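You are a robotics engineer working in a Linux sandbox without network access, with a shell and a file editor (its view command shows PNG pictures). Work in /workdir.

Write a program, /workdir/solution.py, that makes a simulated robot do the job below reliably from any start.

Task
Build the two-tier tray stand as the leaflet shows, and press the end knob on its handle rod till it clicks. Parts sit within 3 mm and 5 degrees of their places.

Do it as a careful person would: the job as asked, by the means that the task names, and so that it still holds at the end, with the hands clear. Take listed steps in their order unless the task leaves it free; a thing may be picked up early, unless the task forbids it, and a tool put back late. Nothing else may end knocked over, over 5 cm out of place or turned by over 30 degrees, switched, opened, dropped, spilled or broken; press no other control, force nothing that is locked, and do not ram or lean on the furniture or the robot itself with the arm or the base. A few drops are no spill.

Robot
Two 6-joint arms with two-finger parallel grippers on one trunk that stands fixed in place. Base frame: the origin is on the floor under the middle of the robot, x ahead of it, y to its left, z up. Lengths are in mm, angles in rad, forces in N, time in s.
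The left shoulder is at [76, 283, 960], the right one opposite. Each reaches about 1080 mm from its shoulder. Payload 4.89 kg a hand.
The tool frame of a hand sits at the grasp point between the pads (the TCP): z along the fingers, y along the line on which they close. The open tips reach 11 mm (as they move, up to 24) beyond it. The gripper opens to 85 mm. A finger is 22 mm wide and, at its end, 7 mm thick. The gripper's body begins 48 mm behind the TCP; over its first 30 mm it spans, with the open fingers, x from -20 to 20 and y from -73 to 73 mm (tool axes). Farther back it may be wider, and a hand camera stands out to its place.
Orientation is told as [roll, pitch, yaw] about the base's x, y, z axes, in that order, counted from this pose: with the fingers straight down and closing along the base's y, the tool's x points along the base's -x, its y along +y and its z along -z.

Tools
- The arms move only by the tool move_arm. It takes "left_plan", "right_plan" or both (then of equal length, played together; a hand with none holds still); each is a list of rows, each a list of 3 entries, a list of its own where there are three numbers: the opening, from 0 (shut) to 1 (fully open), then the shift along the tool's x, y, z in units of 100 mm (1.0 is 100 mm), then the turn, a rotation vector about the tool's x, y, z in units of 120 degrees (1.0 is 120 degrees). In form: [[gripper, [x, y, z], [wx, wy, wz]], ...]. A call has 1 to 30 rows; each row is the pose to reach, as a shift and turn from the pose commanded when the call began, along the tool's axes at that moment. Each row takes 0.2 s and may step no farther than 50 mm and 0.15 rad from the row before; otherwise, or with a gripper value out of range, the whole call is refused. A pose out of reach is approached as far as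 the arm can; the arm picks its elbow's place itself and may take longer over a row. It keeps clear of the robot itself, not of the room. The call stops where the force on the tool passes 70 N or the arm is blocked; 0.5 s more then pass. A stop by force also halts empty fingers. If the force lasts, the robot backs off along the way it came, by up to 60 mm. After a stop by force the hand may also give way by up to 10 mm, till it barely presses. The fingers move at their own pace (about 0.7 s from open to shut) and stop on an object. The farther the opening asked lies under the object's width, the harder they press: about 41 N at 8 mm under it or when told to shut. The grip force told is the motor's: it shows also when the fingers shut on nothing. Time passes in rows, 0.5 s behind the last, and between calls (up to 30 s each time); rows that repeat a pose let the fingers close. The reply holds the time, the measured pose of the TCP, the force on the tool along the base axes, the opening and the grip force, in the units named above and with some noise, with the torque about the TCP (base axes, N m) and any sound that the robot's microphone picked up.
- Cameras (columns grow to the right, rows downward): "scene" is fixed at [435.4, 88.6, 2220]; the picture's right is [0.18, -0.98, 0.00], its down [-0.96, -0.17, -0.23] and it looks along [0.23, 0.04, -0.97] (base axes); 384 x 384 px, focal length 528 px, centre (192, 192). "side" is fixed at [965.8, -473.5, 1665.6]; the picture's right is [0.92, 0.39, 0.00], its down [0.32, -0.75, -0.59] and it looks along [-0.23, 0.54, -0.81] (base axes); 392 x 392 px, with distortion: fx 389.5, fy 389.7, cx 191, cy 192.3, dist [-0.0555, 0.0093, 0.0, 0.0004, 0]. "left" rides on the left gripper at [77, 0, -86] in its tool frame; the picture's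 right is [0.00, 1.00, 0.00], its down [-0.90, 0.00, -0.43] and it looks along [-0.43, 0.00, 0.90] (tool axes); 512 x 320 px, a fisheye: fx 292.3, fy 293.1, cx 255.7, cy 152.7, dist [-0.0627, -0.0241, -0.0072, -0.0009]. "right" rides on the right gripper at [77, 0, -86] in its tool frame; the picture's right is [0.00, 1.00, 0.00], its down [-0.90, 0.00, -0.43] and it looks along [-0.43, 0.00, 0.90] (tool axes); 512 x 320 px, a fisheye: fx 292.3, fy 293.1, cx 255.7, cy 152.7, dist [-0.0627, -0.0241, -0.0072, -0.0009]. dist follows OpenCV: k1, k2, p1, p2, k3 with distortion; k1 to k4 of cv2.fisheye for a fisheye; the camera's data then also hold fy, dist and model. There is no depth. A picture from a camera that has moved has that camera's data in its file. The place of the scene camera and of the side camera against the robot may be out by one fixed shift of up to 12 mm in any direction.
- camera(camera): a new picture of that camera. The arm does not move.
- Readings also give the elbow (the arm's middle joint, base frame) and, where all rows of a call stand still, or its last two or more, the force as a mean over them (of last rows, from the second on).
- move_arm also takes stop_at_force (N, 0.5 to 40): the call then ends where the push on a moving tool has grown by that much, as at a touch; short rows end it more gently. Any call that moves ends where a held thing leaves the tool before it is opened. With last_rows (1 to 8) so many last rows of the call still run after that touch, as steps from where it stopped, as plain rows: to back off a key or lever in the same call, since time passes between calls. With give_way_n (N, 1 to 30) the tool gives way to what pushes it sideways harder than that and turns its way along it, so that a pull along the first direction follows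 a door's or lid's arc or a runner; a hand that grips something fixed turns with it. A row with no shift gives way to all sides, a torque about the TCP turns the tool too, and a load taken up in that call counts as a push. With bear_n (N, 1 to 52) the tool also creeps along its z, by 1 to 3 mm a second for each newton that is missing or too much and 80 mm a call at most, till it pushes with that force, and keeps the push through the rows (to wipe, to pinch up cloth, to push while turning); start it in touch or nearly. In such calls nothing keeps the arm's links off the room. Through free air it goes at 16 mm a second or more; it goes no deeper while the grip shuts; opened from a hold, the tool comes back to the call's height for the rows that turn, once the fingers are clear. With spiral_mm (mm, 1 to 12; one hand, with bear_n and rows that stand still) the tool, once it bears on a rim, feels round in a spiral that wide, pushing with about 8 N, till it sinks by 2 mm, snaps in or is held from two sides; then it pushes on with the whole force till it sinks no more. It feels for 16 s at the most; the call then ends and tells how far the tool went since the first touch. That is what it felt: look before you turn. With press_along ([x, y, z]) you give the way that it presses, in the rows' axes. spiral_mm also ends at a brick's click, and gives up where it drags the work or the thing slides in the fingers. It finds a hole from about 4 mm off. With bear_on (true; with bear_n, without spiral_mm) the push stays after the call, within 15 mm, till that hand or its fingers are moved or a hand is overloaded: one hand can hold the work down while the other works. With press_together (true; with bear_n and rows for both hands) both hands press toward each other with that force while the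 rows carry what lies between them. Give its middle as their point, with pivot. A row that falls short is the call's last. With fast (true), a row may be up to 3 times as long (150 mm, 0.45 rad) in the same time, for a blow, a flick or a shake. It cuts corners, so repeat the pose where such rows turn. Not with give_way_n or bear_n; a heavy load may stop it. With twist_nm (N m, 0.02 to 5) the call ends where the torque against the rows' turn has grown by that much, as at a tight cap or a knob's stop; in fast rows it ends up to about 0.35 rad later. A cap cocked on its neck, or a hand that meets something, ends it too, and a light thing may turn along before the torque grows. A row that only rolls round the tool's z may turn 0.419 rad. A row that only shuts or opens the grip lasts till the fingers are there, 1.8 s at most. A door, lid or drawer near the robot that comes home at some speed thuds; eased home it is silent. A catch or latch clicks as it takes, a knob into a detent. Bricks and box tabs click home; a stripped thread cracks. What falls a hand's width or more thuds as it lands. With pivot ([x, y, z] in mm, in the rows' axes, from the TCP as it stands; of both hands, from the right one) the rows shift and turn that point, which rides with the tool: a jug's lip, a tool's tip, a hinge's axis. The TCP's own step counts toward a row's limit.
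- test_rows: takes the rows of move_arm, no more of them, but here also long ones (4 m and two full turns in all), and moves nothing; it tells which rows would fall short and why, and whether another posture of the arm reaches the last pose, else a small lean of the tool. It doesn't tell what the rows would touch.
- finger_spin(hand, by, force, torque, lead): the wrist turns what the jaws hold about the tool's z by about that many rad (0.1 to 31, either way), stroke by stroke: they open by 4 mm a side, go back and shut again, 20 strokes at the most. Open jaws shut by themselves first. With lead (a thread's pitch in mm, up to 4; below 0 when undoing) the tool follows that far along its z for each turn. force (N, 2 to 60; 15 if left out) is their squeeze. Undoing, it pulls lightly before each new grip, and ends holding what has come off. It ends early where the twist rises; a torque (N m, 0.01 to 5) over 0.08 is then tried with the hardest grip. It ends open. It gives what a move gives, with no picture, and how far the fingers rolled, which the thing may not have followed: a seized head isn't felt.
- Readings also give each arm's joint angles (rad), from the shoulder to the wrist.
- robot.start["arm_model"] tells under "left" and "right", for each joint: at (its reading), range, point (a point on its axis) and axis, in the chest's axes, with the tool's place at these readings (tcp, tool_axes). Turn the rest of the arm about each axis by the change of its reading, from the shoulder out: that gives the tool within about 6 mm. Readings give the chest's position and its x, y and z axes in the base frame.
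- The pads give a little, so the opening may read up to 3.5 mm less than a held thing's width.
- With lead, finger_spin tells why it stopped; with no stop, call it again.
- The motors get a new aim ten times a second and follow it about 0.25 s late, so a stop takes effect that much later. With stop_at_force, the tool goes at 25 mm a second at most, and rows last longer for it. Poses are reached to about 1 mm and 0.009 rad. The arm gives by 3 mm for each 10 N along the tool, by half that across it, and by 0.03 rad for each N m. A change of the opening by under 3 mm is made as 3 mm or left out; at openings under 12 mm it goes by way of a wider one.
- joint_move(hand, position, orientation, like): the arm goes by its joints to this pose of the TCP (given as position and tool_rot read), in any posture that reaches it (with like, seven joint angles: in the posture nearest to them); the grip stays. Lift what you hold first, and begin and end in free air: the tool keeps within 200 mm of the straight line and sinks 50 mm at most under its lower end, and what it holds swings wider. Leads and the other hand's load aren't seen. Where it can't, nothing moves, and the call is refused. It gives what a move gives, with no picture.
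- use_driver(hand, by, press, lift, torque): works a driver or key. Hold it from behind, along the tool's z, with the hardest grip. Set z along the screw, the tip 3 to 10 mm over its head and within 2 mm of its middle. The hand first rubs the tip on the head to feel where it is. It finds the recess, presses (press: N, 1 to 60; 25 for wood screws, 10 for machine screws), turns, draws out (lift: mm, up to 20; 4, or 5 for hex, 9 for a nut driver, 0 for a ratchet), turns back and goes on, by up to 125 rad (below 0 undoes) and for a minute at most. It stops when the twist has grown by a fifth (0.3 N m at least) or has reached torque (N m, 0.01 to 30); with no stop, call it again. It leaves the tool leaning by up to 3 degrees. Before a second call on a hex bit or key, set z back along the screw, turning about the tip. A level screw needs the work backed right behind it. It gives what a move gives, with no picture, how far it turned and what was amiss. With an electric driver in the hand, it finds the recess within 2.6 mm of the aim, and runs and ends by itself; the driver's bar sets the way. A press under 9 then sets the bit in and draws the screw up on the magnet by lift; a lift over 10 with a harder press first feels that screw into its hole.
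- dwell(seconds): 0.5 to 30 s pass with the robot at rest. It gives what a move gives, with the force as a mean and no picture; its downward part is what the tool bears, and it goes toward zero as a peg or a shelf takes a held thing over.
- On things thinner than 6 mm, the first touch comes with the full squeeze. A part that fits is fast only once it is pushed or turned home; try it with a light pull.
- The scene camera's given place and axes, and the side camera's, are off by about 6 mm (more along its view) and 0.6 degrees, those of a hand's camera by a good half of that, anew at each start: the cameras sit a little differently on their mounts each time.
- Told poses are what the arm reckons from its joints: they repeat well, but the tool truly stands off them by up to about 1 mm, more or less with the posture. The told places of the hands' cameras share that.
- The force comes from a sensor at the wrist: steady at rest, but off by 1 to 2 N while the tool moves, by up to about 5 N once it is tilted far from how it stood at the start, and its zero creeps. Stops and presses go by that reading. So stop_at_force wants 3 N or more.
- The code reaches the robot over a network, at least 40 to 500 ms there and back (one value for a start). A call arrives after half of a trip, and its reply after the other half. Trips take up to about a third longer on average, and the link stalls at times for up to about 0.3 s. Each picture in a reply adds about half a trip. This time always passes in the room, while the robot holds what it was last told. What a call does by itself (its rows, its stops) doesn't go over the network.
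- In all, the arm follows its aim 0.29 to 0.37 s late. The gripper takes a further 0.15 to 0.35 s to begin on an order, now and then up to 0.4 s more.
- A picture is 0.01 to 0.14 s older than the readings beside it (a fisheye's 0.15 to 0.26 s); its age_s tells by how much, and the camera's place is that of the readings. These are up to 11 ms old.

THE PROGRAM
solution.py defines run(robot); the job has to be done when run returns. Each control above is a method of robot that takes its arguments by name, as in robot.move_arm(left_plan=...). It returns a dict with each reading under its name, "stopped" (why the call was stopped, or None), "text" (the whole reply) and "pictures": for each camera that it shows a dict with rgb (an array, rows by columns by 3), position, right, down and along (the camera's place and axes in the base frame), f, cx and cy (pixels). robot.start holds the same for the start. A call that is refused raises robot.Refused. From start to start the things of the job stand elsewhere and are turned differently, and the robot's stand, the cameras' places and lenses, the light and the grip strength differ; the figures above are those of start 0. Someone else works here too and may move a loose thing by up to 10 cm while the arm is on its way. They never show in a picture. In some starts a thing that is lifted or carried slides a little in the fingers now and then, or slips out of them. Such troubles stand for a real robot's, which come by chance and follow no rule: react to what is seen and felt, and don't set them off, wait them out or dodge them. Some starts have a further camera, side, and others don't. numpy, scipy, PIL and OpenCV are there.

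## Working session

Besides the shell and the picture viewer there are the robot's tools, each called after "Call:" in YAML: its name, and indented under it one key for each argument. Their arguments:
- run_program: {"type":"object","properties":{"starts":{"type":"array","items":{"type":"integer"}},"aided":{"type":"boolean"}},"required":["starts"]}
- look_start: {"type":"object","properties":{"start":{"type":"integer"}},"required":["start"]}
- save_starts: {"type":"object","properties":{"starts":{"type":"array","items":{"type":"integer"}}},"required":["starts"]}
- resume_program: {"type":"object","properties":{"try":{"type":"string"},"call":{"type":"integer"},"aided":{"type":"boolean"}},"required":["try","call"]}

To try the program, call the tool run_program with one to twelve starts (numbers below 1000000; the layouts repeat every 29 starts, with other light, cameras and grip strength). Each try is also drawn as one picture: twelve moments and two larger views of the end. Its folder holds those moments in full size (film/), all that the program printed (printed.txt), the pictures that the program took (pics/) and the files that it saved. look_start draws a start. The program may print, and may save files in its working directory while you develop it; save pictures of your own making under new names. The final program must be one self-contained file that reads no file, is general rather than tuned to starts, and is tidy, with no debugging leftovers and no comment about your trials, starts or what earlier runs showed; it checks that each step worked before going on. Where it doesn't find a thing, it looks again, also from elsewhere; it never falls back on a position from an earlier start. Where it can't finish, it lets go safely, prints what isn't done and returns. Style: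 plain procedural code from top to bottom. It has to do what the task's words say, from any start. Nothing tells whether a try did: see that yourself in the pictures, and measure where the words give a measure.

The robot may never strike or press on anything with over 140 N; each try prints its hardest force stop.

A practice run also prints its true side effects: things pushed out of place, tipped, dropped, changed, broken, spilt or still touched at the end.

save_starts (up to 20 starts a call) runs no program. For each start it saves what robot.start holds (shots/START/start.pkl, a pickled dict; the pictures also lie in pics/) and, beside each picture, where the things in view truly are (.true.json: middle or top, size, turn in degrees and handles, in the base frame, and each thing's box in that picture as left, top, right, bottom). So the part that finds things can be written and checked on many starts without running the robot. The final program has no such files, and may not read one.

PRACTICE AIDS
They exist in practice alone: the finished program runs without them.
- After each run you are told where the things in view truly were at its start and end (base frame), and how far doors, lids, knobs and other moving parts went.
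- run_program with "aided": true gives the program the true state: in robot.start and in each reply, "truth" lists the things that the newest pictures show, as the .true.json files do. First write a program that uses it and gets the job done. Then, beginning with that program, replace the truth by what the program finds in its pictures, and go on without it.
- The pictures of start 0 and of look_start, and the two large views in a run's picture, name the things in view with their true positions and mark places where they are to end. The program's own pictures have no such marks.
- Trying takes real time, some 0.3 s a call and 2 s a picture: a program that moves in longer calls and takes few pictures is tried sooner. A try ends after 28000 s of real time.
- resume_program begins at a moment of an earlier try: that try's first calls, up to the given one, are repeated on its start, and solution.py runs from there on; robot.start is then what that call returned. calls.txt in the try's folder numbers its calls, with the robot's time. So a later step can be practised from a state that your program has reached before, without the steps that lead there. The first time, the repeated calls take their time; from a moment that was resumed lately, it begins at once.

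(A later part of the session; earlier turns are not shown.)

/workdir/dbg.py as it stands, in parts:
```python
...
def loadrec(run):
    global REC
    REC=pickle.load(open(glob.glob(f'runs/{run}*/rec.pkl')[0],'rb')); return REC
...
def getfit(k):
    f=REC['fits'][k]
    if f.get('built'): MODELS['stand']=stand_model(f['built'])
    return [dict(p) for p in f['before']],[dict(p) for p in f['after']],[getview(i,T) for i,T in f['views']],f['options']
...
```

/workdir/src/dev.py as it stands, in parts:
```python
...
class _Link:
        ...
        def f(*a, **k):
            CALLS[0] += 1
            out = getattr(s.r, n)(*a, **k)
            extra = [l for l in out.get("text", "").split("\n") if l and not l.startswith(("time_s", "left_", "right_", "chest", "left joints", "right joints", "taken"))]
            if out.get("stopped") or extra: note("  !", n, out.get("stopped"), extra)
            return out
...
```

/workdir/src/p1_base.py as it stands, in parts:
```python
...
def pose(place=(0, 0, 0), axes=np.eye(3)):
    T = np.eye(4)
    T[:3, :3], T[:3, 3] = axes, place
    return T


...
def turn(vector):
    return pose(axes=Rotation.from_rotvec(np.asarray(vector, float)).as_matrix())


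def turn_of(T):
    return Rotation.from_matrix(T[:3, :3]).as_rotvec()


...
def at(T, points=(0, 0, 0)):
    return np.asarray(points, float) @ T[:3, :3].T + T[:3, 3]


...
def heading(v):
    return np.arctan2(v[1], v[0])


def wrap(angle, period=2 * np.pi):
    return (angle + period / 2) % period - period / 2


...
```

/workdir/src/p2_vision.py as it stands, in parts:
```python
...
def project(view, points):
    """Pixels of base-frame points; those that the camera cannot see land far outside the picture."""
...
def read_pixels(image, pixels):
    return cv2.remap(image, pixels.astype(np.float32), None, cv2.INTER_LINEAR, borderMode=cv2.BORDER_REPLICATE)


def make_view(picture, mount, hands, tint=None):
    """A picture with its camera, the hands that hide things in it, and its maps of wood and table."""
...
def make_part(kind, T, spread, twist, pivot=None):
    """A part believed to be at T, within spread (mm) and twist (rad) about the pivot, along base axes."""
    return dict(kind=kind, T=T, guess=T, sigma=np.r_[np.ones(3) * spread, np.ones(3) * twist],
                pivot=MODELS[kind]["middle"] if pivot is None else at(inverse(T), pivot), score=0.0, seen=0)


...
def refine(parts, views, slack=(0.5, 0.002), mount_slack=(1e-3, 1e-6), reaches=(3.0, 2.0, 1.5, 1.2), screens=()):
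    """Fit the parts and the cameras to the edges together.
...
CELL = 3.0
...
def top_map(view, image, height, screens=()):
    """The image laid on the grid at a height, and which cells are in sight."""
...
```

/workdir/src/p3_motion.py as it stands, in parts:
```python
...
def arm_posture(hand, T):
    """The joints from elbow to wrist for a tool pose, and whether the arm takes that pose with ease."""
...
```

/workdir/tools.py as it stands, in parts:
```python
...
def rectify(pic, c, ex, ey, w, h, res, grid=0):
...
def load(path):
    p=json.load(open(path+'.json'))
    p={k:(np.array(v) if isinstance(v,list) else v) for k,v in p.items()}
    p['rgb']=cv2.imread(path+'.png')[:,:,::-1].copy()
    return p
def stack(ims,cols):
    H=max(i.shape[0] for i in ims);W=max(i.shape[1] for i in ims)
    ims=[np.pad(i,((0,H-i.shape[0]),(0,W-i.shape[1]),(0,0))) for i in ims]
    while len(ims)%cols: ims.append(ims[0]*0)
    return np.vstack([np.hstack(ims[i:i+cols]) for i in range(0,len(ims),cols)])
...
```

View /workdir/v/a.png

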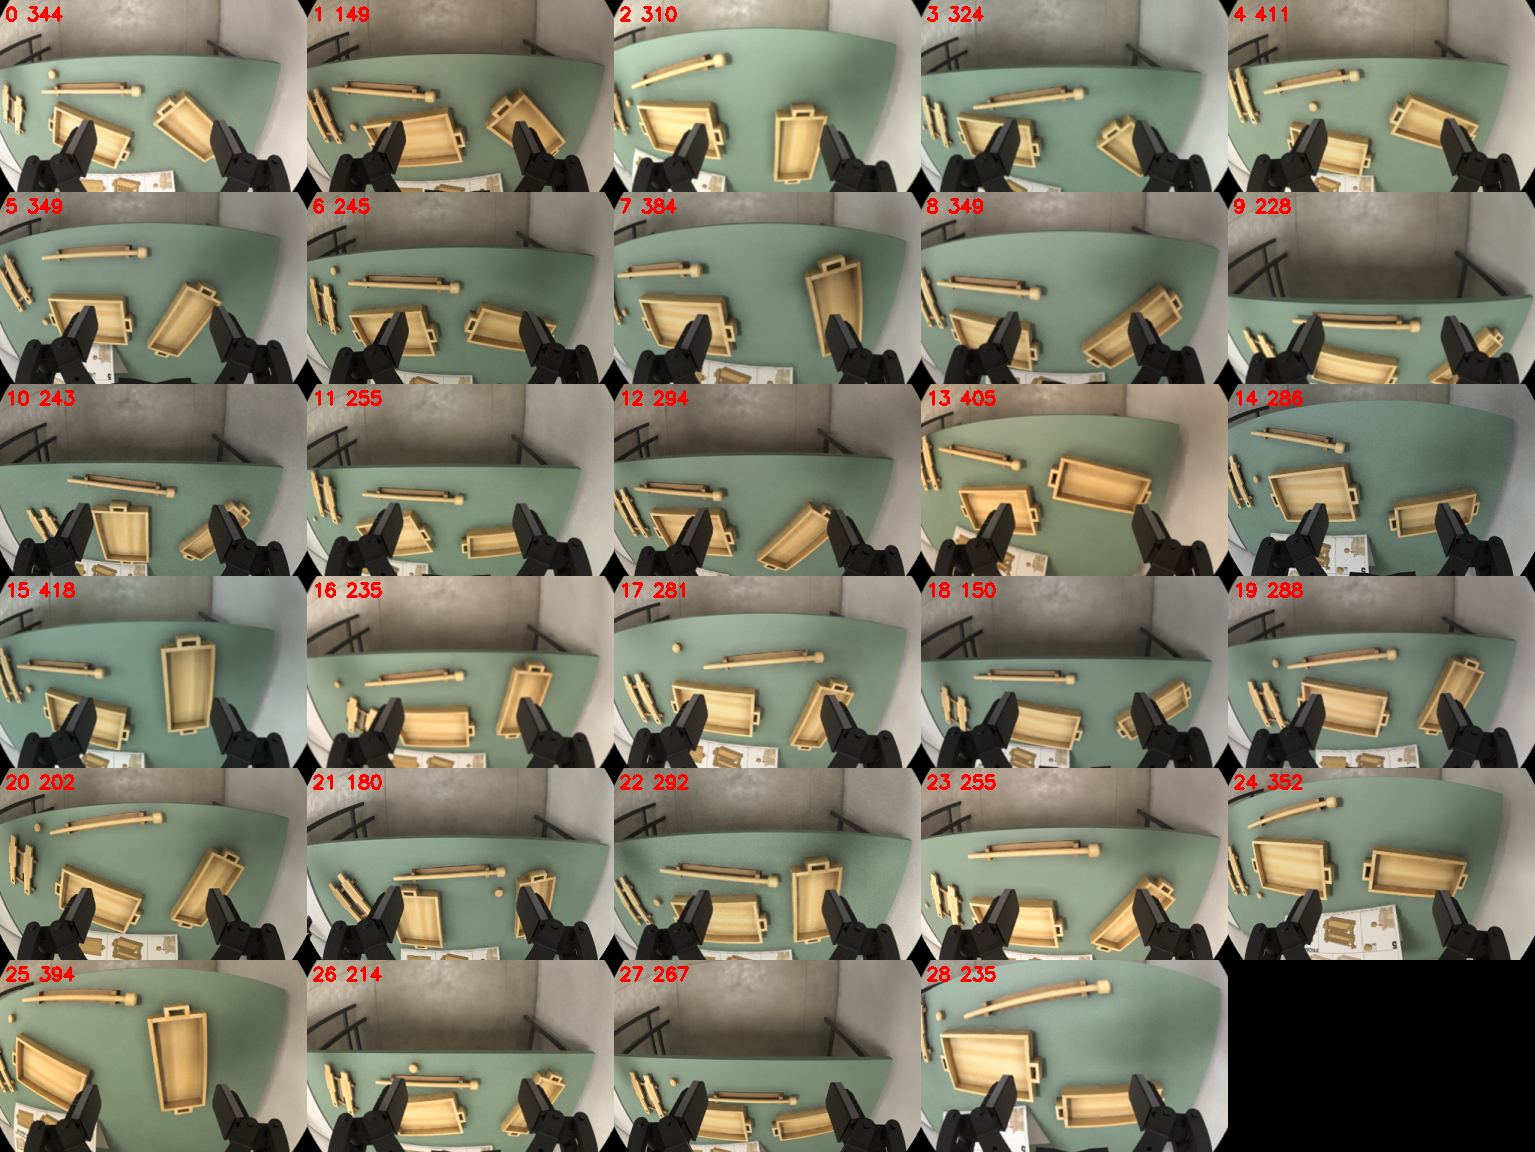

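View /workdir/v/b.png

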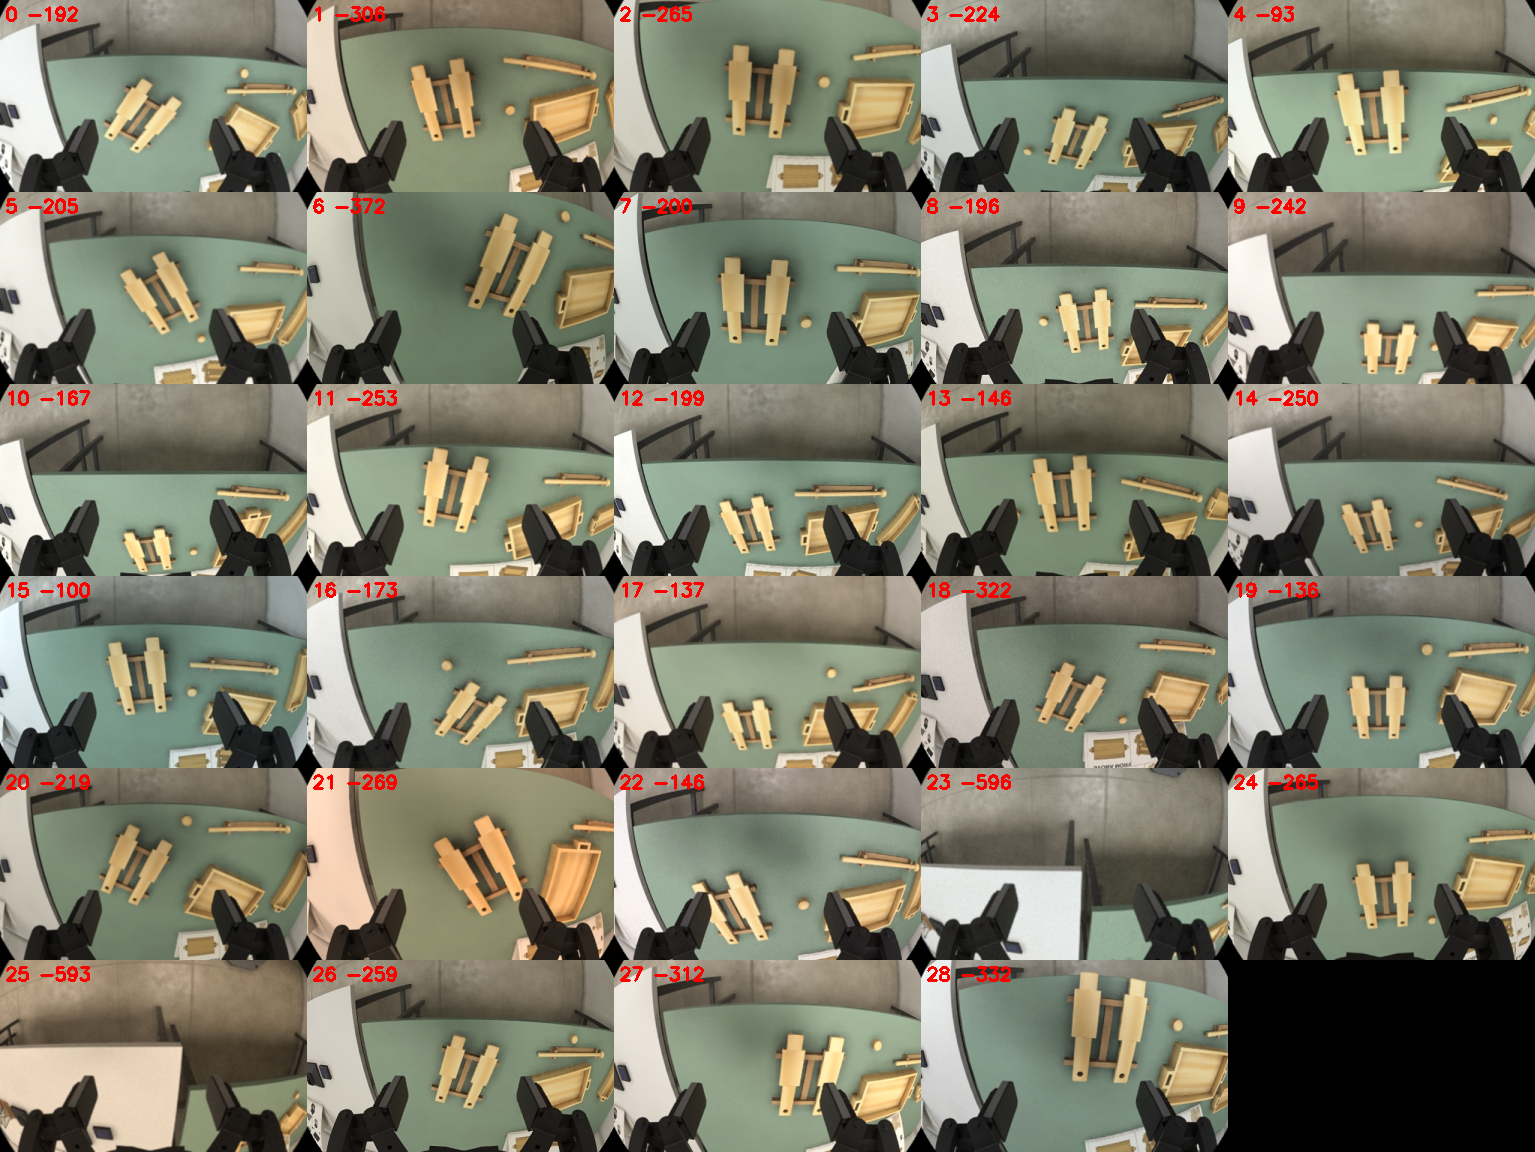

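```bash
cd /workdir && cat > t_edge.py <<'E'
exec(open('dbg.py').read())
import glob
GRID = np.stack(np.meshgrid(np.arange(400, 1500, CELL), np.arange(-900, 1000, CELL), indexing="ij"), -1)
ims=[]
for s in range(29):
    st=pickle.load(open(f'shots/{s}/start.pkl','rb'))
    P=st['pictures']
    v=make_view(P['left'],np.eye(4),[])
    m,k=top_map(v,v['table'],740)
    rgb=read_pixels(v['rgb'],project(v,np.dstack([GRID,np.full(GRID.shape[:2],740)])))
    g=(rgb[...,1]-rgb[...,0])/(rgb[...,1]+10)
    ref=np.median(g[(m>0.5)])
    msk=(g>ref*0.5)&k
    n,lab,stt,_=cv2.connectedComponentsWithStats(msk.astype(np.uint8))
    b=lab==1+stt[1:,4].argmax()
    ys=[GRID[0,np.flatnonzero(b[int((x-400)/3)]).max(),1] if b[int((x-400)/3)].any() else 0 for x in (640,700,760,820)]
    xs=[GRID[np.flatnonzero(b[:,int((y+900)/3)]).min(),0,0] for y in (100,300,500)]
    t=json.load(open(glob.glob(f'shots/{s}/pics/*scene.true.json')[0]))['things']
    T={x['name']:x for x in t}
    print(s,ys,xs,'wide',T['wide pine tray']['centre'][:2],'narrow',T['narrow pine tray']['centre'][:2],T['narrow pine tray']['yaw'], 'scene' , P['scene']['position'].round() if hasattr(P['scene']['position'],'round') else P['scene']['position'])
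E
python3 t_edge.py | sed 's/np.float64//g'
```

```text
0 [(753.0), (753.0), (753.0), (753.0)] [(592.0), (595.0), (592.0)] wide [851.0, 130.0] narrow [819.0, 474.0] 46.0 scene [ 435.   89. 2220.]
1 [(597.0), (597.0), (597.0), (597.0)] [(598.0), (598.0), (598.0)] wide [831.0, 17.0] narrow [802.0, 345.0] 48.0 scene [ 477.   53. 1847.]
2 [(654.0), (654.0), (654.0), (654.0)] [(598.0), (598.0), (601.0)] wide [852.0, 57.0] narrow [908.0, 395.0] 1.0 scene [ 574.  212. 1865.]
3 [(708.0), (708.0), (708.0), (708.0)] [(589.0), (589.0), (589.0)] wide [818.0, 78.0] narrow [853.0, 515.0] 45.0 scene [ 545.  508. 1871.]
4 [(810.0), (810.0), (810.0), (810.0)] [(589.0), (589.0), (589.0)] wide [895.0, 229.0] narrow [789.0, 570.0] -113.0 scene [ 520.  387. 1844.]
5 [(750.0), (750.0), (750.0), (750.0)] [(592.0), (592.0), (592.0)] wide [880.0, 144.0] narrow [887.0, 438.0] -25.0 scene [ 392.  -26. 1826.]
6 [(657.0), (657.0), (657.0), (654.0)] [(592.0), (592.0), (592.0)] wide [842.0, 31.0] narrow [829.0, 396.0] -108.0 scene [ 547.  142. 1857.]
7 [(759.0), (759.0), (759.0), (759.0)] [(595.0), (598.0), (595.0)] wide [836.0, 162.0] narrow [792.0, 554.0] 18.0 scene [ 491.   90. 1883.]
8 [(747.0), (747.0), (744.0), (744.0)] [(595.0), (598.0), (598.0)] wide [884.0, 109.0] narrow [834.0, 501.0] 135.0 scene [ 570.  220. 1891.]
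9 [0, (768.0), (768.0), (768.0)] [(685.0), (685.0), (685.0)] wide [929.0, 128.0] narrow [916.0, 505.0] 144.0 scene [ 488.  177. 1873.]
10 [(666.0), (702.0), (702.0), (699.0)] [(634.0), (637.0), (640.0)] wide [905.0, 148.0] narrow [897.0, 466.0] -37.0 scene [ 531.   92. 1858.]
11 [(648.0), (648.0), (648.0), (648.0)] [(592.0), (589.0), (586.0)] wide [851.0, 21.0] narrow [862.0, 407.0] 94.0 scene [ 351.   45. 1868.]
12 [0, (666.0), (666.0), (666.0)] [(646.0), (646.0), (649.0)] wide [882.0, 52.0] narrow [903.0, 377.0] -34.0 scene [ 627.  350. 1840.]
13 [(705.0), (702.0), (702.0), (702.0)] [(592.0), (592.0), (592.0)] wide [877.0, 158.0] narrow [782.0, 484.0] -104.0 scene [ 601.  137. 1861.]
14 [(696.0), (696.0), (699.0), (699.0)] [(601.0), (601.0), (601.0)] wide [848.0, 80.0] narrow [912.0, 452.0] 99.0 scene [ 536.   57. 1910.]
15 [(756.0), (756.0), (759.0), (759.0)] [(592.0), (592.0), (595.0)] wide [881.0, 205.0] narrow [766.0, 507.0] -174.0 scene [ 549.  337. 1779.]
16 [(750.0), (750.0), (750.0), (747.0)] [(592.0), (592.0), (592.0)] wide [860.0, 137.0] narrow [760.0, 431.0] -5.0 scene [ 536.  407. 1747.]
17 [(750.0), (750.0), (747.0), (747.0)] [(595.0), (595.0), (598.0)] wide [874.0, 120.0] narrow [910.0, 454.0] 166.0 scene [ 557.  364. 1842.]
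18 [(648.0), (657.0), (657.0), (654.0)] [(634.0), (634.0), (637.0)] wide [877.0, 30.0] narrow [824.0, 421.0] 124.0 scene [ 430.  117. 1895.]
19 [(753.0), (753.0), (753.0), (753.0)] [(592.0), (589.0), (589.0)] wide [825.0, 166.0] narrow [793.0, 500.0] 163.0 scene [ 563.  285. 1823.]
20 [(648.0), (645.0), (648.0), (648.0)] [(595.0), (598.0), (598.0)] wide [886.0, 25.0] narrow [847.0, 364.0] 157.0 scene [ 352.  160. 1819.]
21 [(750.0), (750.0), (750.0), (750.0)] [(589.0), (589.0), (589.0)] wide [879.0, 32.0] narrow [826.0, 426.0] -170.0 scene [ 571.  111. 1836.]
22 [(747.0), (747.0), (747.0), (750.0)] [(595.0), (595.0), (595.0)] wide [850.0, 148.0] narrow [794.0, 420.0] 6.0 scene [ 557. -236. 1764.]
23 [0, (708.0), (708.0), (708.0)] [(643.0), (643.0), (646.0)] wide [918.0, 77.0] narrow [897.0, 416.0] 149.0 scene [ 559.   86. 2002.]
24 [(702.0), (702.0), (699.0), (699.0)] [(598.0), (598.0), (598.0)] wide [824.0, 83.0] narrow [841.0, 452.0] 83.0 scene [ 526.  101. 1866.]
25 [(756.0), (756.0), (756.0), (756.0)] [(601.0), (604.0), (601.0)] wide [854.0, 79.0] narrow [816.0, 455.0] 8.0 scene [ 358.  -49. 1946.]
26 [(678.0), (699.0), (699.0), (699.0)] [(637.0), (637.0), (640.0)] wide [876.0, 87.0] narrow [839.0, 461.0] -19.0 scene [ 556.  398. 1811.]
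27 [(693.0), (711.0), (708.0), (708.0)] [(631.0), (634.0), (637.0)] wide [897.0, 70.0] narrow [889.0, 429.0] -80.0 scene [ 540.  110. 1821.]
28 [(645.0), (648.0), (645.0), (645.0)] [(595.0), (595.0), (592.0)] wide [817.0, 19.0] narrow [943.0, 334.0] 91.0 scene [ 487.   56. 1844.]
```

```bash
cd /workdir && cat > t_wall.py <<'E'
exec(open('dbg.py').read())
import tools
ims=[]
for s in (1,2,4,21,11,0):
    st=pickle.load(open(f'shots/{s}/start.pkl','rb'))
    p=st['pictures']['left']
    im=tools.rectify(p,(400,800,0),(0,-1,0),(-1,0,0),600,800,2,grid=50)
    ims.append(cv2.putText(im,str(s),(5,40),0,0.8,(0,0,255),2))
cv2.imwrite('v/a.png',stack(ims,6))
R=loadrec('011_start1')
print(R['stages']['trouble'][1]['aim'])
exec(open('src/p3_motion.py').read())
T=R['stages']['trouble'][1]['aim']['left']
print(arm_posture('left',T))
st=pickle.load(open(f'shots/1/start.pkl','rb'))
for j in st['arm_model']['left']['joints'] if 'joints' in st['arm_model']['left'] else st['arm_model']['left'].items(): print(j)
print(st['text'])
E
python3 t_wall.py
```

```text
{'left': array([[  -0.002,    0.838,    0.546,  827.2  ],
       [   1.   ,   -0.004,    0.009,  511.3  ],
       [   0.01 ,    0.546,   -0.838, 1012.5  ],
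       [   0.   ,    0.   ,    0.   ,    1.   ]]), 'right': array([[  -1.   ,    0.   ,    0.   ,  580.   ],
       [   0.   ,    1.   ,    0.   , -440.   ],
       [   0.   ,    0.   ,   -1.   , 1066.778],
       [   0.   ,    0.   ,    0.   ,    1.   ]])}
([array([ 240.287,  485.778, 1339.203]), array([ 569.096,  605.745, 1162.691]), array([ 615.025,  479.861, 1162.691]), array([ 694.987,  509.036, 1215.179])], np.True_)
('at', [0.24417, 0.25185, 0.0, 1.61059, 1.86262, 1.57062, 0.244])
('range', [[-2.96706, 2.96706], [-1.65806, 1.95477], [0.0, 0.0], [0.03491, 2.86234], [-1.15192, 4.76475], [-2.96706, 2.96706], [-3.05433, 3.05433]])
('point', [[60.0, 420.0, 0.0], [26.6, 286.1, 0.0], [26.6, 286.1, 0.0], [161.1, 387.6, 411.6], [525.4, 296.8, 298.8], [494.7, 173.6, 298.8], [591.7, 149.4, 198.8]])
('axis', [[0.0, 0.0, -1.0], [0.2417, 0.9703, 0.0], [0.0, 0.0, 0.0], [0.2417, 0.9703, 0.0], [-0.2417, -0.9703, 0.0], [0.9703, -0.2417, 0.0001], [-0.0001, 0.0002, 1.0]])
('slides', [False, False, False, False, False, False, False])
('tcp', [591.7, 149.4, 56.8])
('tool_axes', [[-1.0, 0.0001, -0.0001], [0.0001, 1.0, -0.0002], [0.0001, -0.0002, -1.0]])
time_s: 0.0
left_position: [591.6, 149.4, 1016.9]
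left_tool_rot: [0.0, 0.0, 0.0]
left_wrist_force: [0.0, 0.0, 0.0]
left_torque: [0.0, 0.0, 0.0]
left_opening: 85.3
left_grip_force: 0.1
left_joint angles: [0.244, 0.251, 0.0, 1.611, 1.862, 1.571, 0.244]
left_elbow: [161.0, 388.0, 1372.0]
right_position: [637.6, -306.0, 1052.9]
right_tool_rot: [-0.002, 0.002, -0.002]
right_wrist_force: [0.0, 0.0, 0.0]
right_torque: [0.0, 0.0, 0.0]
right_opening: 85.3
right_grip_force: 0.0
right_joint angles: [-0.035, 0.213, 0.0, 1.564, 1.775, 1.573, -0.033]
right_elbow: [150.1, -415.9, 1374.9]
chest position: [-0.1, -0.2, 960.0]
chest axes: [[1.0, 0.0, 0.0], [0.0, 1.0, 0.0], [0.0, 0.0, 1.0]]
```

View /workdir/v/a.png

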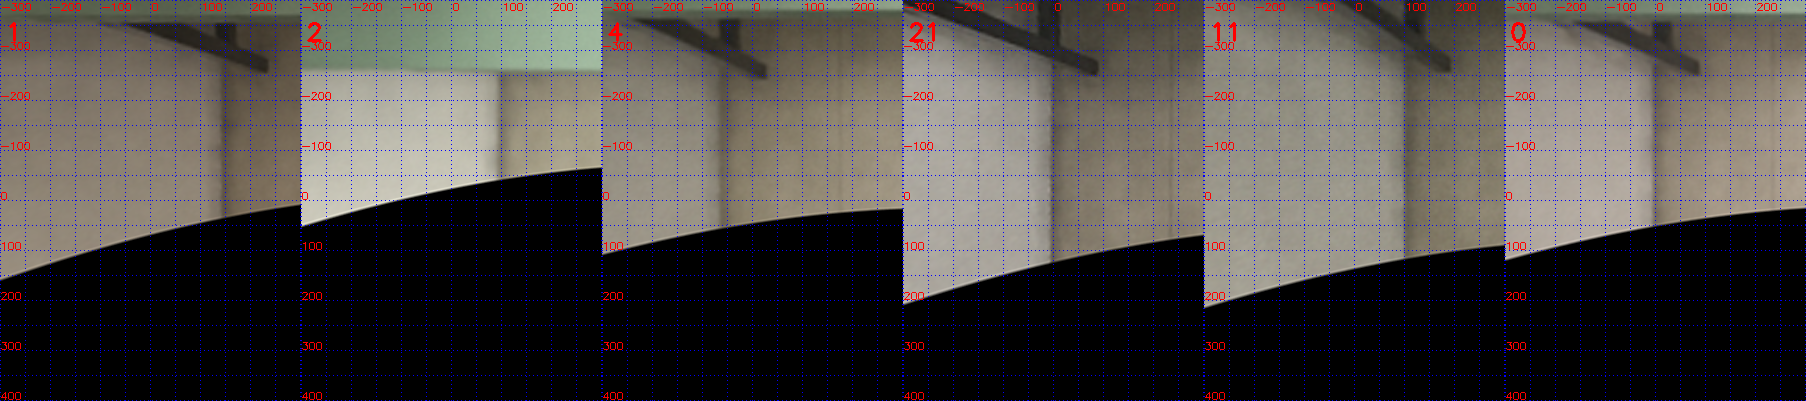

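```bash
cd /workdir && cat > t_cal.py <<'E'
exec(open('dbg.py').read())
from scipy.optimize import least_squares
def level(T): return pose(at(T)) @ turn(Z * wrap(heading(T[:3, 0]), np.pi))
import re
for run in ['011_start%d'%i for i in range(1,7)]:
    R=loadrec(run)
    ks=[int(m.group(1)) for m in re.finditer(r'/f(\d+) calib',open(f'runs/{run}/log.txt').read())]
    for kk in (ks[:4],ks[4:]):
        views=[];P=[]
        for k in kk:
            b,a,vs,o=getfit(k); views+=vs; P.append(a[0]['T'])
        # closed form start
        corners=np.array([(x,y,36) for x in (-85,85) for y in (-125,125)],float)
        def res(s):
            M=pose(s[:3])@turn(s[3:6]); T=pose(s[6:9])@turn(Z*s[9])@P[0]
            T=pose(at(T))@turn(Z*heading(T[:3,0]))
            out=[]
            for v,Q in zip(views,P):
                out.append((project(dict(v,T=v['T']@M),at(T,corners))-project(v,at(Q,corners))).ravel()/0.5)
            return np.concatenate(out+[s[:3]/4,s[3:6]/0.007])
        r=least_squares(res,np.zeros(10),x_scale=[1,1,1,.003,.003,.003,1,1,1,.003]); s=r.x
        M=pose(s[:3])@turn(s[3:6]); T=level(pose(s[6:9])@turn(Z*s[9])@P[0])
        print(run,'closed',s[:3],s[3:6],at(T),'rms',np.sqrt(np.mean(r.fun**2))*0.5)
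        for v in views: v['T']=v['T']@M
        for reaches_px in ((3.0, 2.0, 1.5), (2.0, 1.5, 1.2)):
            tray = make_part("wide", level(T), 4, (1e-4, 1e-4, 0.02))
            mount = refine([tray], views, slack=(0.4, 0.001), mount_slack=(3.0, 0.007), reaches=reaches_px)
            M=M@mount; T=tray['T']
            for view in views: view["T"] = view["T"] @ mount
        print('    refined',at(M),turn_of(M),at(T),tray['score'])
E
python3 t_cal.py
```

```text
011_start1 closed [ 1.826 -2.249 -8.342] [ 0.001 -0.002 -0.001] [830.683  17.339 738.649] rms 0.22067450885669576
    refined [ 2.275 -2.272 -8.67 ] [ 0.001 -0.004  0.001] [830.552  17.337 738.936] 0.9653341423818581
011_start1 closed [-2.829 -0.341  5.172] [-0.005 -0.003 -0.002] [831.322  15.74  740.006] rms 0.2752972458428721
    refined [-2.961 -0.487  5.277] [-0.005 -0.002 -0.004] [831.244  15.82  739.71 ] 0.971549113083579
011_start2 closed [ 2.557 -2.931 -1.552] [ 0.001  0.002 -0.005] [851.956  57.963 739.555] rms 0.14848303841831162
    refined [ 1.971 -3.099 -1.668] [ 0.     0.005 -0.009] [851.873  58.111 739.637] 0.9178326814764197
011_start2 closed [-0.02   1.643  0.997] [-0.004  0.004  0.003] [851.238  56.109 740.759] rms 0.18386691835325963
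    refined [-0.137  1.572  0.983] [-0.004  0.004  0.004] [851.301  56.159 740.765] 0.9485846375597711
011_start3 closed [-1.033 -0.176 -1.402] [ 0.    -0.001 -0.001] [817.152  78.553 738.431] rms 0.1574418722508269
    refined [-1.175  0.065 -1.612] [ 0.    -0.001 -0.002] [817.189  78.45  738.761] 0.9645107036570246
011_start3 closed [-0.208  0.614 -3.032] [-0.001  0.008  0.002] [817.398  78.784 739.387] rms 0.17095338380214162
    refined [-1.054  0.684 -3.303] [-0.001  0.011 -0.002] [817.434  78.689 739.68 ] 0.9696446268435718
011_start4 closed [-1.114  0.682 -0.411] [-0.003 -0.005 -0.   ] [893.704 228.192 739.448] rms 0.180943816032639
    refined [-0.892  0.574 -0.499] [-0.004 -0.006  0.001] [893.743 228.061 739.678] 0.9765793539566741
011_start4 closed [-2.043  1.423 -1.305] [-0.002 -0.002  0.003] [894.825 229.573 740.384] rms 0.15594501127143354
    refined [-1.947  1.421 -1.44 ] [-0.002 -0.003  0.004] [894.936 229.227 740.416] 0.9248336227794934
011_start5 closed [-0.587  3.445 -2.174] [-0.     0.003 -0.001] [880.17  144.004 738.602] rms 0.21246236508276206
    refined [-0.92   4.038 -2.395] [ 0.     0.005 -0.004] [880.308 144.132 739.097] 0.9746117376685941
011_start5 closed [1.28  2.441 0.427] [0.003 0.    0.001] [879.12  144.411 740.   ] rms 0.10804715110994616
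    refined [1.451 2.697 0.439] [ 0.004 -0.     0.003] [879.124 144.403 739.999] 0.8860076636500438
011_start6 closed [-2.292 -0.541 -3.081] [-0.001  0.     0.003] [841.462  30.85  738.852] rms 0.18357238408453394
    refined [-1.978 -0.543 -3.397] [-0.002 -0.001  0.005] [841.49   30.837 739.175] 0.9668420543852989
011_start6 closed [ 3.319 -0.115 -1.698] [-0.007  0.001 -0.003] [842.728  31.178 740.985] rms 0.2038661194227577
    refined [ 2.725 -0.148 -1.807] [-0.008  0.003 -0.004] [842.865  31.154 741.124] 0.9701803649567391
```

```bash
cd /workdir && for s in 4 5 6; do echo == $s; sed -n '/stage backed/,/TROUBLE\|stage end/p' runs/011_start$s/log.txt | cut -c1-330 | head -34; done
```

```text
== 4
266/f95 === stage backed t 477.20
267/f95   push right 31.66 went [0.5, 31.3, 0.4] [-3.6, 1.7, 0.9] None
268/f95 knob on [0.4, -0.3, 0.0] [0.04, 0.08, -7.44]
269/f95 press 1 [-0.54, -0.08, -10.94] [0.9, -1.9, 2.0] [-1.0, 0.9, 1.9] [845.4, 292.1, 953.8]
270/f95 press 2 [-0.61, -0.02, -10.73] [1.1, -4.0, 0.8] [-0.5, 3.4, 1.4] [845.6, 291.8, 953.8]
271/f95 press 3 [-0.42, -0.09, -11.02] [0.7, -6.8, 0.6] [-0.7, 6.0, 1.4] [845.3, 291.9, 953.8]
272/f95 press 4 [0.08, -0.19, -10.52] [0.4, -9.5, 0.6] [-0.7, 8.6, 1.8] [845.5, 291.6, 953.9]
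273/f95 press 5 [0.55, -0.16, -10.5] [1.0, -12.9, 0.5] [-0.7, 12.1, 2.0] [845.7, 291.3, 953.9]
274/f95 press 6 [0.63, -0.18, -10.78] [0.6, -15.6, 0.4] [-0.5, 14.1, 1.6] [845.4, 291.5, 953.9]
275/f95   ! move_arm None (heard: snap)
275/f95 press 7 [0.44, -0.04, -10.9] [0.6, -16.3, 0.6] [-1.0, 15.7, 1.4] [845.4, 290.4, 953.8]
276/f95 press 8 [0.91, 0.1, -10.98] [0.5, -20.5, 0.4] [-1.1, 19.6, 1.6] [845.7, 290.3, 953.9]
277/f95 press 9 [1.08, 0.08, -11.07] [0.7, -22.2, 0.2] [-1.3, 21.5, 1.3] [846.0, 290.4, 954.1]
278/f95 press 10 [1.29, 0.01, -10.85] [0.5, -26.1, 0.1] [-1.8, 25.3, 1.6] [845.8, 290.1, 954.2]
279/f95 press 11 [1.68, 0.06, -10.93] [0.7, -28.0, 0.0] [-1.6, 27.1, 1.7] [845.8, 290.2, 954.3]
280/f95 press 12 [0.44, -0.09, -19.6] [1.4, -37.3, 1.3] [-0.8, 34.8, 1.3] [845.8, 291.0, 953.9]
281/f95 unloaded [1.0, -20.2, 2.1] [-1.7, 22.0, 1.1]
281/f95 clicked False
284/f95   ! move_arm stopped in row 4 (right hand): the held thing left the tool; the commanded pose is now the measured one (stopped in row 4 (right hand): the held thing left the tool; the commanded pose is now the measured one)
284/f95 TROUBLE knob the right hand stopped on its way: stopped in row 4 (right hand): the held thing left the tool; the commanded pose is now the measured one
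== 5
253/f92 === stage backed t 535.50
254/f92   push right 32.29 went [-0.3, 32.8, -0.4] [-0.7, -2.0, 1.0] None
255/f92 knob on [0.2, -0.9, 0.2] [-0.53, -0.29, -8.31]
256/f92 press 1 [-0.1, -0.22, -10.69] [0.2, -4.3, 0.2] [0.7, 1.3, 0.3] [832.0, 290.4, 953.7]
257/f92 press 2 [-0.3, -0.12, -10.49] [0.2, -6.1, 0.1] [0.9, 3.8, 0.4] [831.7, 290.1, 953.8]
258/f92 press 3 [0.26, -0.17, -10.57] [-0.2, -8.8, -0.2] [1.1, 6.5, 0.3] [832.0, 290.0, 953.9]
259/f92 press 4 [0.67, -0.24, -10.44] [-0.4, -10.9, -0.5] [0.2, 8.8, 0.2] [832.3, 289.9, 953.8]
260/f92 press 5 [0.63, -0.16, -10.42] [-0.2, -13.6, 0.0] [0.2, 11.6, 0.1] [832.1, 289.7, 953.9]
261/f92 press 6 [0.96, -0.09, -10.41] [0.1, -15.5, 0.0] [0.6, 13.8, -0.2] [832.1, 289.5, 953.9]
262/f92   ! move_arm None (heard: snap)
262/f92 press 7 [0.71, -0.01, -11.11] [-0.3, -18.1, 0.0] [0.0, 16.5, 0.2] [832.4, 289.3, 954.2]
263/f92 press 8 [0.77, -0.05, -10.79] [-0.5, -20.4, -0.3] [0.1, 19.2, 0.6] [832.2, 288.9, 954.2]
264/f92 press 9 [1.29, -0.16, -11.04] [-0.4, -23.5, -0.2] [-0.1, 22.1, 1.2] [832.1, 288.6, 954.2]
265/f92 press 10 [1.06, 0.16, -11.84] [0.0, -23.2, -0.1] [1.0, 21.5, 1.0] [832.5, 287.4, 954.2]
266/f92 press 11 [1.49, 0.12, -12.03] [-0.2, -25.2, -0.5] [0.8, 23.5, 0.5] [832.7, 287.1, 954.5]
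267/f92 press 12 [1.19, 0.32, -13.73] [0.4, -24.6, -0.2] [1.5, 22.7, 1.0] [832.2, 286.2, 954.7]
268/f92 press 13 [1.74, 0.32, -13.93] [-0.5, -26.8, -0.4] [1.4, 24.7, 0.1] [832.6, 286.2, 954.8]
269/f92 press 14 [1.25, 0.47, -13.81] [0.0, -28.8, -0.3] [1.2, 28.4, 1.9] [832.5, 285.4, 954.5]
270/f92 press 15 [1.7, 0.12, -19.62] [-0.3, -48.4, 0.0] [0.1, 44.2, 0.5] [833.4, 289.9, 954.5]
271/f92 unloaded [0.0, -26.3, 1.3] [1.9, 26.6, 2.7]
271/f92 clicked False
274/f92   ! move_arm stopped in row 4 (right hand): the held thing left the tool; the commanded pose is now the measured one (stopped in row 4 (right hand): the held thing left the tool; the commanded pose is now the measured one)
274/f92 TROUBLE knob the right hand stopped on its way: stopped in row 4 (right hand): the held thing left the tool; the commanded pose is now the measured one
== 6
259/f99 === stage backed t 441.90
260/f99   push right 31.85 went [0.0, 31.5, -0.3] [-0.8, 0.1, -1.4] None
261/f99 knob on [0.4, 0.7, -0.5] [0.02, -0.32, -7.45]
262/f99 press 1 [0.05, 0.08, -10.55] [0.3, -2.2, -0.2] [1.3, 3.3, -0.3] [833.2, 260.4, 953.1]
263/f99 press 2 [0.55, 0.38, -10.64] [0.2, -5.0, -0.4] [1.1, 6.2, -0.1] [833.0, 260.3, 953.1]
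264/f99 press 3 [0.46, 0.64, -10.53] [0.5, -8.0, -0.4] [1.2, 9.1, -0.1] [833.6, 260.1, 953.0]
265/f99 press 4 [1.05, 0.89, -10.71] [0.3, -9.8, -0.2] [1.1, 10.9, -0.6] [833.1, 260.0, 953.0]
266/f99 press 5 [0.8, 0.29, -10.6] [0.5, -12.1, -0.1] [0.9, 13.8, 0.0] [833.5, 259.8, 953.0]
267/f99   ! move_arm None (heard: snap)
267/f99 press 6 [0.7, 0.78, -11.01] [0.3, -13.9, -0.1] [1.3, 15.2, -0.6] [833.7, 259.3, 953.2]
268/f99 press 7 [1.36, 0.41, -10.88] [-0.3, -17.5, 0.0] [1.2, 18.6, 0.0] [833.9, 259.3, 953.2]
269/f99 press 8 [1.19, 0.81, -10.88] [0.1, -20.1, -0.6] [1.2, 20.9, -0.2] [833.9, 259.3, 953.2]
270/f99 press 9 [1.35, 0.46, -10.96] [-0.2, -21.9, -0.1] [1.0, 23.1, 0.0] [833.8, 259.2, 953.2]
271/f99 press 10 [1.87, 0.79, -10.94] [0.2, -24.6, -0.6] [1.1, 25.3, 0.0] [833.6, 259.2, 953.2]
272/f99 press 11 [1.72, 0.46, -11.02] [0.3, -27.1, -0.7] [0.6, 27.5, 0.1] [834.2, 259.1, 953.2]
273/f99 press 12 [2.02, 0.8, -11.63] [0.4, -28.7, -0.9] [0.7, 29.6, 0.0] [833.7, 259.1, 953.2]
274/f99 press 13 [1.05, 0.17, -19.8] [0.2, -42.4, 0.3] [0.9, 40.6, 0.4] [834.7, 260.6, 953.2]
275/f99 unloaded [-0.5, -25.0, 1.2] [1.9, 27.9, 0.0]
275/f99 clicked False
278/f99   ! move_arm stopped in row 4 (right hand): the held thing left the tool; the commanded pose is now the measured one (stopped in row 4 (right hand): the held thing left the tool; the commanded pose is now the measured one)
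278/f99 TROUBLE knob the right hand stopped on its way: stopped in row 4 (right hand): the held thing left the tool; the commanded pose is now the measured one
```

```bash
cd /workdir && for s in 4 5 6; do echo == $s; grep -E "knob" runs/011_start$s/log.txt | grep -E "candidate|again|gripped|TROUBLE|in hand" | cut -c1-200; done; sed -n '/stage insert rod/,/TROUBLE/p' runs/011_start3/log.txt | cut -c1-250
```

```text
== 4
243/f87   candidate knob [723.13, 217.21, 751.78] 0.79 0.72 124.32
243/f88   candidate knob [628.86, 338.96, 751.46] 0.63 0.37 66.50
243/f89   candidate knob [852.65, 96.79, 751.55] 0.53 0.12 6.82
243/f90   candidate knob [662.38, 110.12, 751.73] 0.51 0.40 92.55
246/f91   again knob [724.05, 217.88, 751.8] 0.84 31.20
248/f92   again knob [723.86, 217.91, 752.0] 0.86 31.20
248/f93   again knob [723.96, 217.91, 752.01] 0.91 62.40
252/f93 gripped knob 25.10 [0.3, -0.4, -1.5] [0.32, 0.21, 0.06]
261/f95   in hand right knob change [-1.21, 0.35, 0.27] [-0.0026, -0.0015, -0.0014] 0.80 81.75
284/f95 TROUBLE knob the right hand stopped on its way: stopped in row 4 (right hand): the held thing left the tool; the commanded pose is now the measured one
307/f96   candidate knob [978.18, -38.21, 751.4] 0.59 0.13 37.79
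307/f97   candidate knob [667.42, 112.45, 751.58] 0.59 0.48 96.46
307/f98   candidate knob [638.09, 304.34, 751.46] 0.56 0.40 67.42
307/f99   candidate knob [775.87, -174.46, 751.47] 0.50 0.28 106.09
309/f100   again knob [667.95, 114.32, 751.59] 0.28 31.20
313/f101   candidate knob [769.74, -43.71, 751.67] 0.59 0.24 25.37
313/f102   candidate knob [779.64, -174.56, 751.61] 0.58 0.24 22.28
313/f103   candidate knob [667.38, 112.42, 751.6] 0.57 0.52 27.05
313/f104   candidate knob [632.87, 308.23, 751.58] 0.53 0.31 21.47
316/f105   again knob [667.98, 113.43, 751.61] 0.31 31.20
320/f106   candidate knob [769.84, -43.57, 751.67] 0.59 0.24 25.39
320/f107   candidate knob [778.63, -173.61, 751.57] 0.58 0.23 22.34
320/f108   candidate knob [667.32, 110.95, 751.59] 0.57 0.50 27.08
320/f109   candidate knob [632.47, 309.45, 751.62] 0.53 0.30 19.68
323/f110   again knob [664.03, 113.62, 751.6] 0.38 31.20
327/f111   candidate knob [778.14, -175.58, 751.61] 0.58 0.10 22.32
327/f112   candidate knob [769.85, -43.48, 751.67] 0.58 0.24 25.35
327/f113   candidate knob [667.32, 113.91, 751.57] 0.57 0.44 27.00
327/f114   candidate knob [732.96, -112.21, 751.59] 0.53 0.17 24.81
342/f115   candidate knob [663.18, 111.7, 751.56] 0.59 0.36 93.41
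342/f116   candidate knob [632.15, 304.75, 751.57] 0.57 0.43 67.47
342/f117   candidate knob [763.66, -108.14, 751.74] 0.50 0.29 123.12
342/f118   candidate knob [768.71, -175.69, 751.5] 0.49 0.24 106.02
342/f118 TROUBLE knob no knob is to be seen
== 5
231/f84   candidate knob [911.45, -48.82, 751.08] 0.78 0.66 46.01
231/f85   candidate knob [665.22, 319.03, 751.03] 0.66 0.47 71.36
231/f86   candidate knob [804.94, 258.63, 751.03] 0.53 0.46 60.96
231/f87   candidate knob [864.67, -178.14, 751.28] 0.51 0.40 80.44
234/f88   again knob [911.22, -48.73, 751.1] 0.88 35.69
236/f89   again knob [911.19, -48.75, 751.16] 0.73 37.28
236/f90   again knob [911.2, -48.74, 751.17] 0.87 72.95
240/f90 gripped knob 25.60 [-1.5, -1.0, 2.8] [0.14, 0.2, -0.54]
250/f92   in hand right knob change [-0.4, 0.11, -0.26] [0.001, -0.0032, 0.0015] 0.84 78.97
274/f92 TROUBLE knob the right hand stopped on its way: stopped in row 4 (right hand): the held thing left the tool; the commanded pose is now the measured one
297/f93   candidate knob [667.75, 283.87, 751.01] 0.58 0.42 78.56
297/f94   candidate knob [667.72, 80.47, 751.33] 0.56 0.37 91.18
297/f95   candidate knob [727.24, -271.01, 751.03] 0.54 0.24 88.17
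297/f96   candidate knob [786.36, -83.01, 750.94] 0.54 0.29 113.85
297/f96 TROUBLE knob no knob is to be seen
== 6
238/f91   candidate knob [635.29, -128.85, 751.05] 0.81 0.73 80.91
238/f92   candidate knob [682.85, 224.48, 751.93] 0.63 0.48 98.25
238/f93   candidate knob [881.86, -252.39, 751.66] 0.51 0.40 64.44
238/f94   candidate knob [693.41, -193.22, 751.86] 0.50 0.25 76.36
240/f95   again knob [635.78, -131.04, 751.17] 0.86 31.20
242/f96   again knob [635.68, -131.13, 751.52] 0.86 31.20
242/f97   again knob [635.73, -131.14, 751.61] 0.93 62.40
246/f97 gripped knob 25.70 [-0.1, 0.6, -0.5] [-0.12, 0.37, -0.03]
256/f99   in hand right knob change [-0.1, 0.3, -0.06] [-0.0097, -0.002, -0.0073] 0.86 75.73
278/f99 TROUBLE knob the right hand stopped on its way: stopped in row 4 (right hand): the held thing left the tool; the commanded pose is now the measured one
301/f100   candidate knob [823.51, -346.7, 751.62] 0.58 0.23 83.39
301/f101   candidate knob [669.77, -11.56, 752.04] 0.58 0.38 102.24
301/f102   candidate knob [864.12, -220.12, 751.75] 0.55 0.28 50.36
301/f103   candidate knob [682.75, 190.76, 751.5] 0.53 0.46 98.15
304/f104   again knob [684.06, 188.97, 751.49] 0.35 31.20
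308/f105   candidate knob [861.18, -215.17, 751.7] 0.63 0.26 16.86
308/f106   candidate knob [681.38, 188.94, 751.6] 0.56 0.33 26.51
308/f107   candidate knob [673.04, -4.02, 751.59] 0.53 0.45 25.74
308/f108   candidate knob [846.84, -261.58, 751.69] 0.46 0.17 9.68
323/f109   candidate knob [864.93, -221.15, 751.6] 0.58 0.34 71.05
323/f110   candidate knob [823.89, -347.91, 751.59] 0.58 0.32 83.38
323/f111   candidate knob [670.25, -11.27, 752.15] 0.56 0.40 102.30
323/f112   candidate knob [678.43, 191.23, 751.51] 0.54 0.45 97.92
323/f112 TROUBLE knob no knob is to be seen
162/f65 === stage insert rod t 316.00
167/f66   measured [817.54, 77.76, 738.99] -3.77 ((0.79 932.59) (0.82 412.33))
167/f67     parts wide:(0.77 21 [-0.0003, 0.0007, 0.0008]) left upright:(0.69 177 [-0.03, 0.83, 0.0]) right upright:(0.90 72 [-0.04, -0.29, -0.0]) narrow:(0.86 662 [0.21, -0.33, -0.01])
167/f67   in hand left rod change [0.57, -0.39, -1.11] [0.0008, -0.0037, -0.0076] 0.82 412.39
167/f67   line up [0.72, -18.29, -1.27] [0.0067, -0.0035, -0.0062]
168/f67   settled [0.28, 0.23, 0.39] [-0.0001, 0.0008, -0.0012]
173/f68   measured [817.64, 78.02, 739.26] -3.65 ((0.78 909.72) (0.85 428.05))
173/f69     parts wide:(0.79 18 [-0.0014, 0.0014, -0.0001]) left upright:(0.66 177 [-0.02, 0.78, 0.01]) right upright:(0.90 72 [-0.03, -0.21, -0.0]) narrow:(0.85 643 [0.18, -0.34, 0.02])
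173/f69   in hand left rod change [-0.69, -0.48, -0.32] [0.001, 0.0009, -0.0008] 0.86 428.52
173/f69   line up [0.65, 0.86, 0.63] [-0.0001, 0.0008, -0.0012]
175/f69   settled [-0.15, 0.16, -0.17] [-0.0001, 0.0008, -0.0012]
176/f69   push left 21 went [-0.9, -21.0, -0.1] [0.6, 0.7, -1.0] None
179/f70   measured [817.14, 77.91, 739.7] -3.55 ((0.63 359.56) (0.86 238.36))
179/f71   measured [816.97, 78.1, 739.8] -3.53 ((0.62 359.58) (0.86 238.38))
179/f71 TROUBLE rod the parts are not where they should be
```

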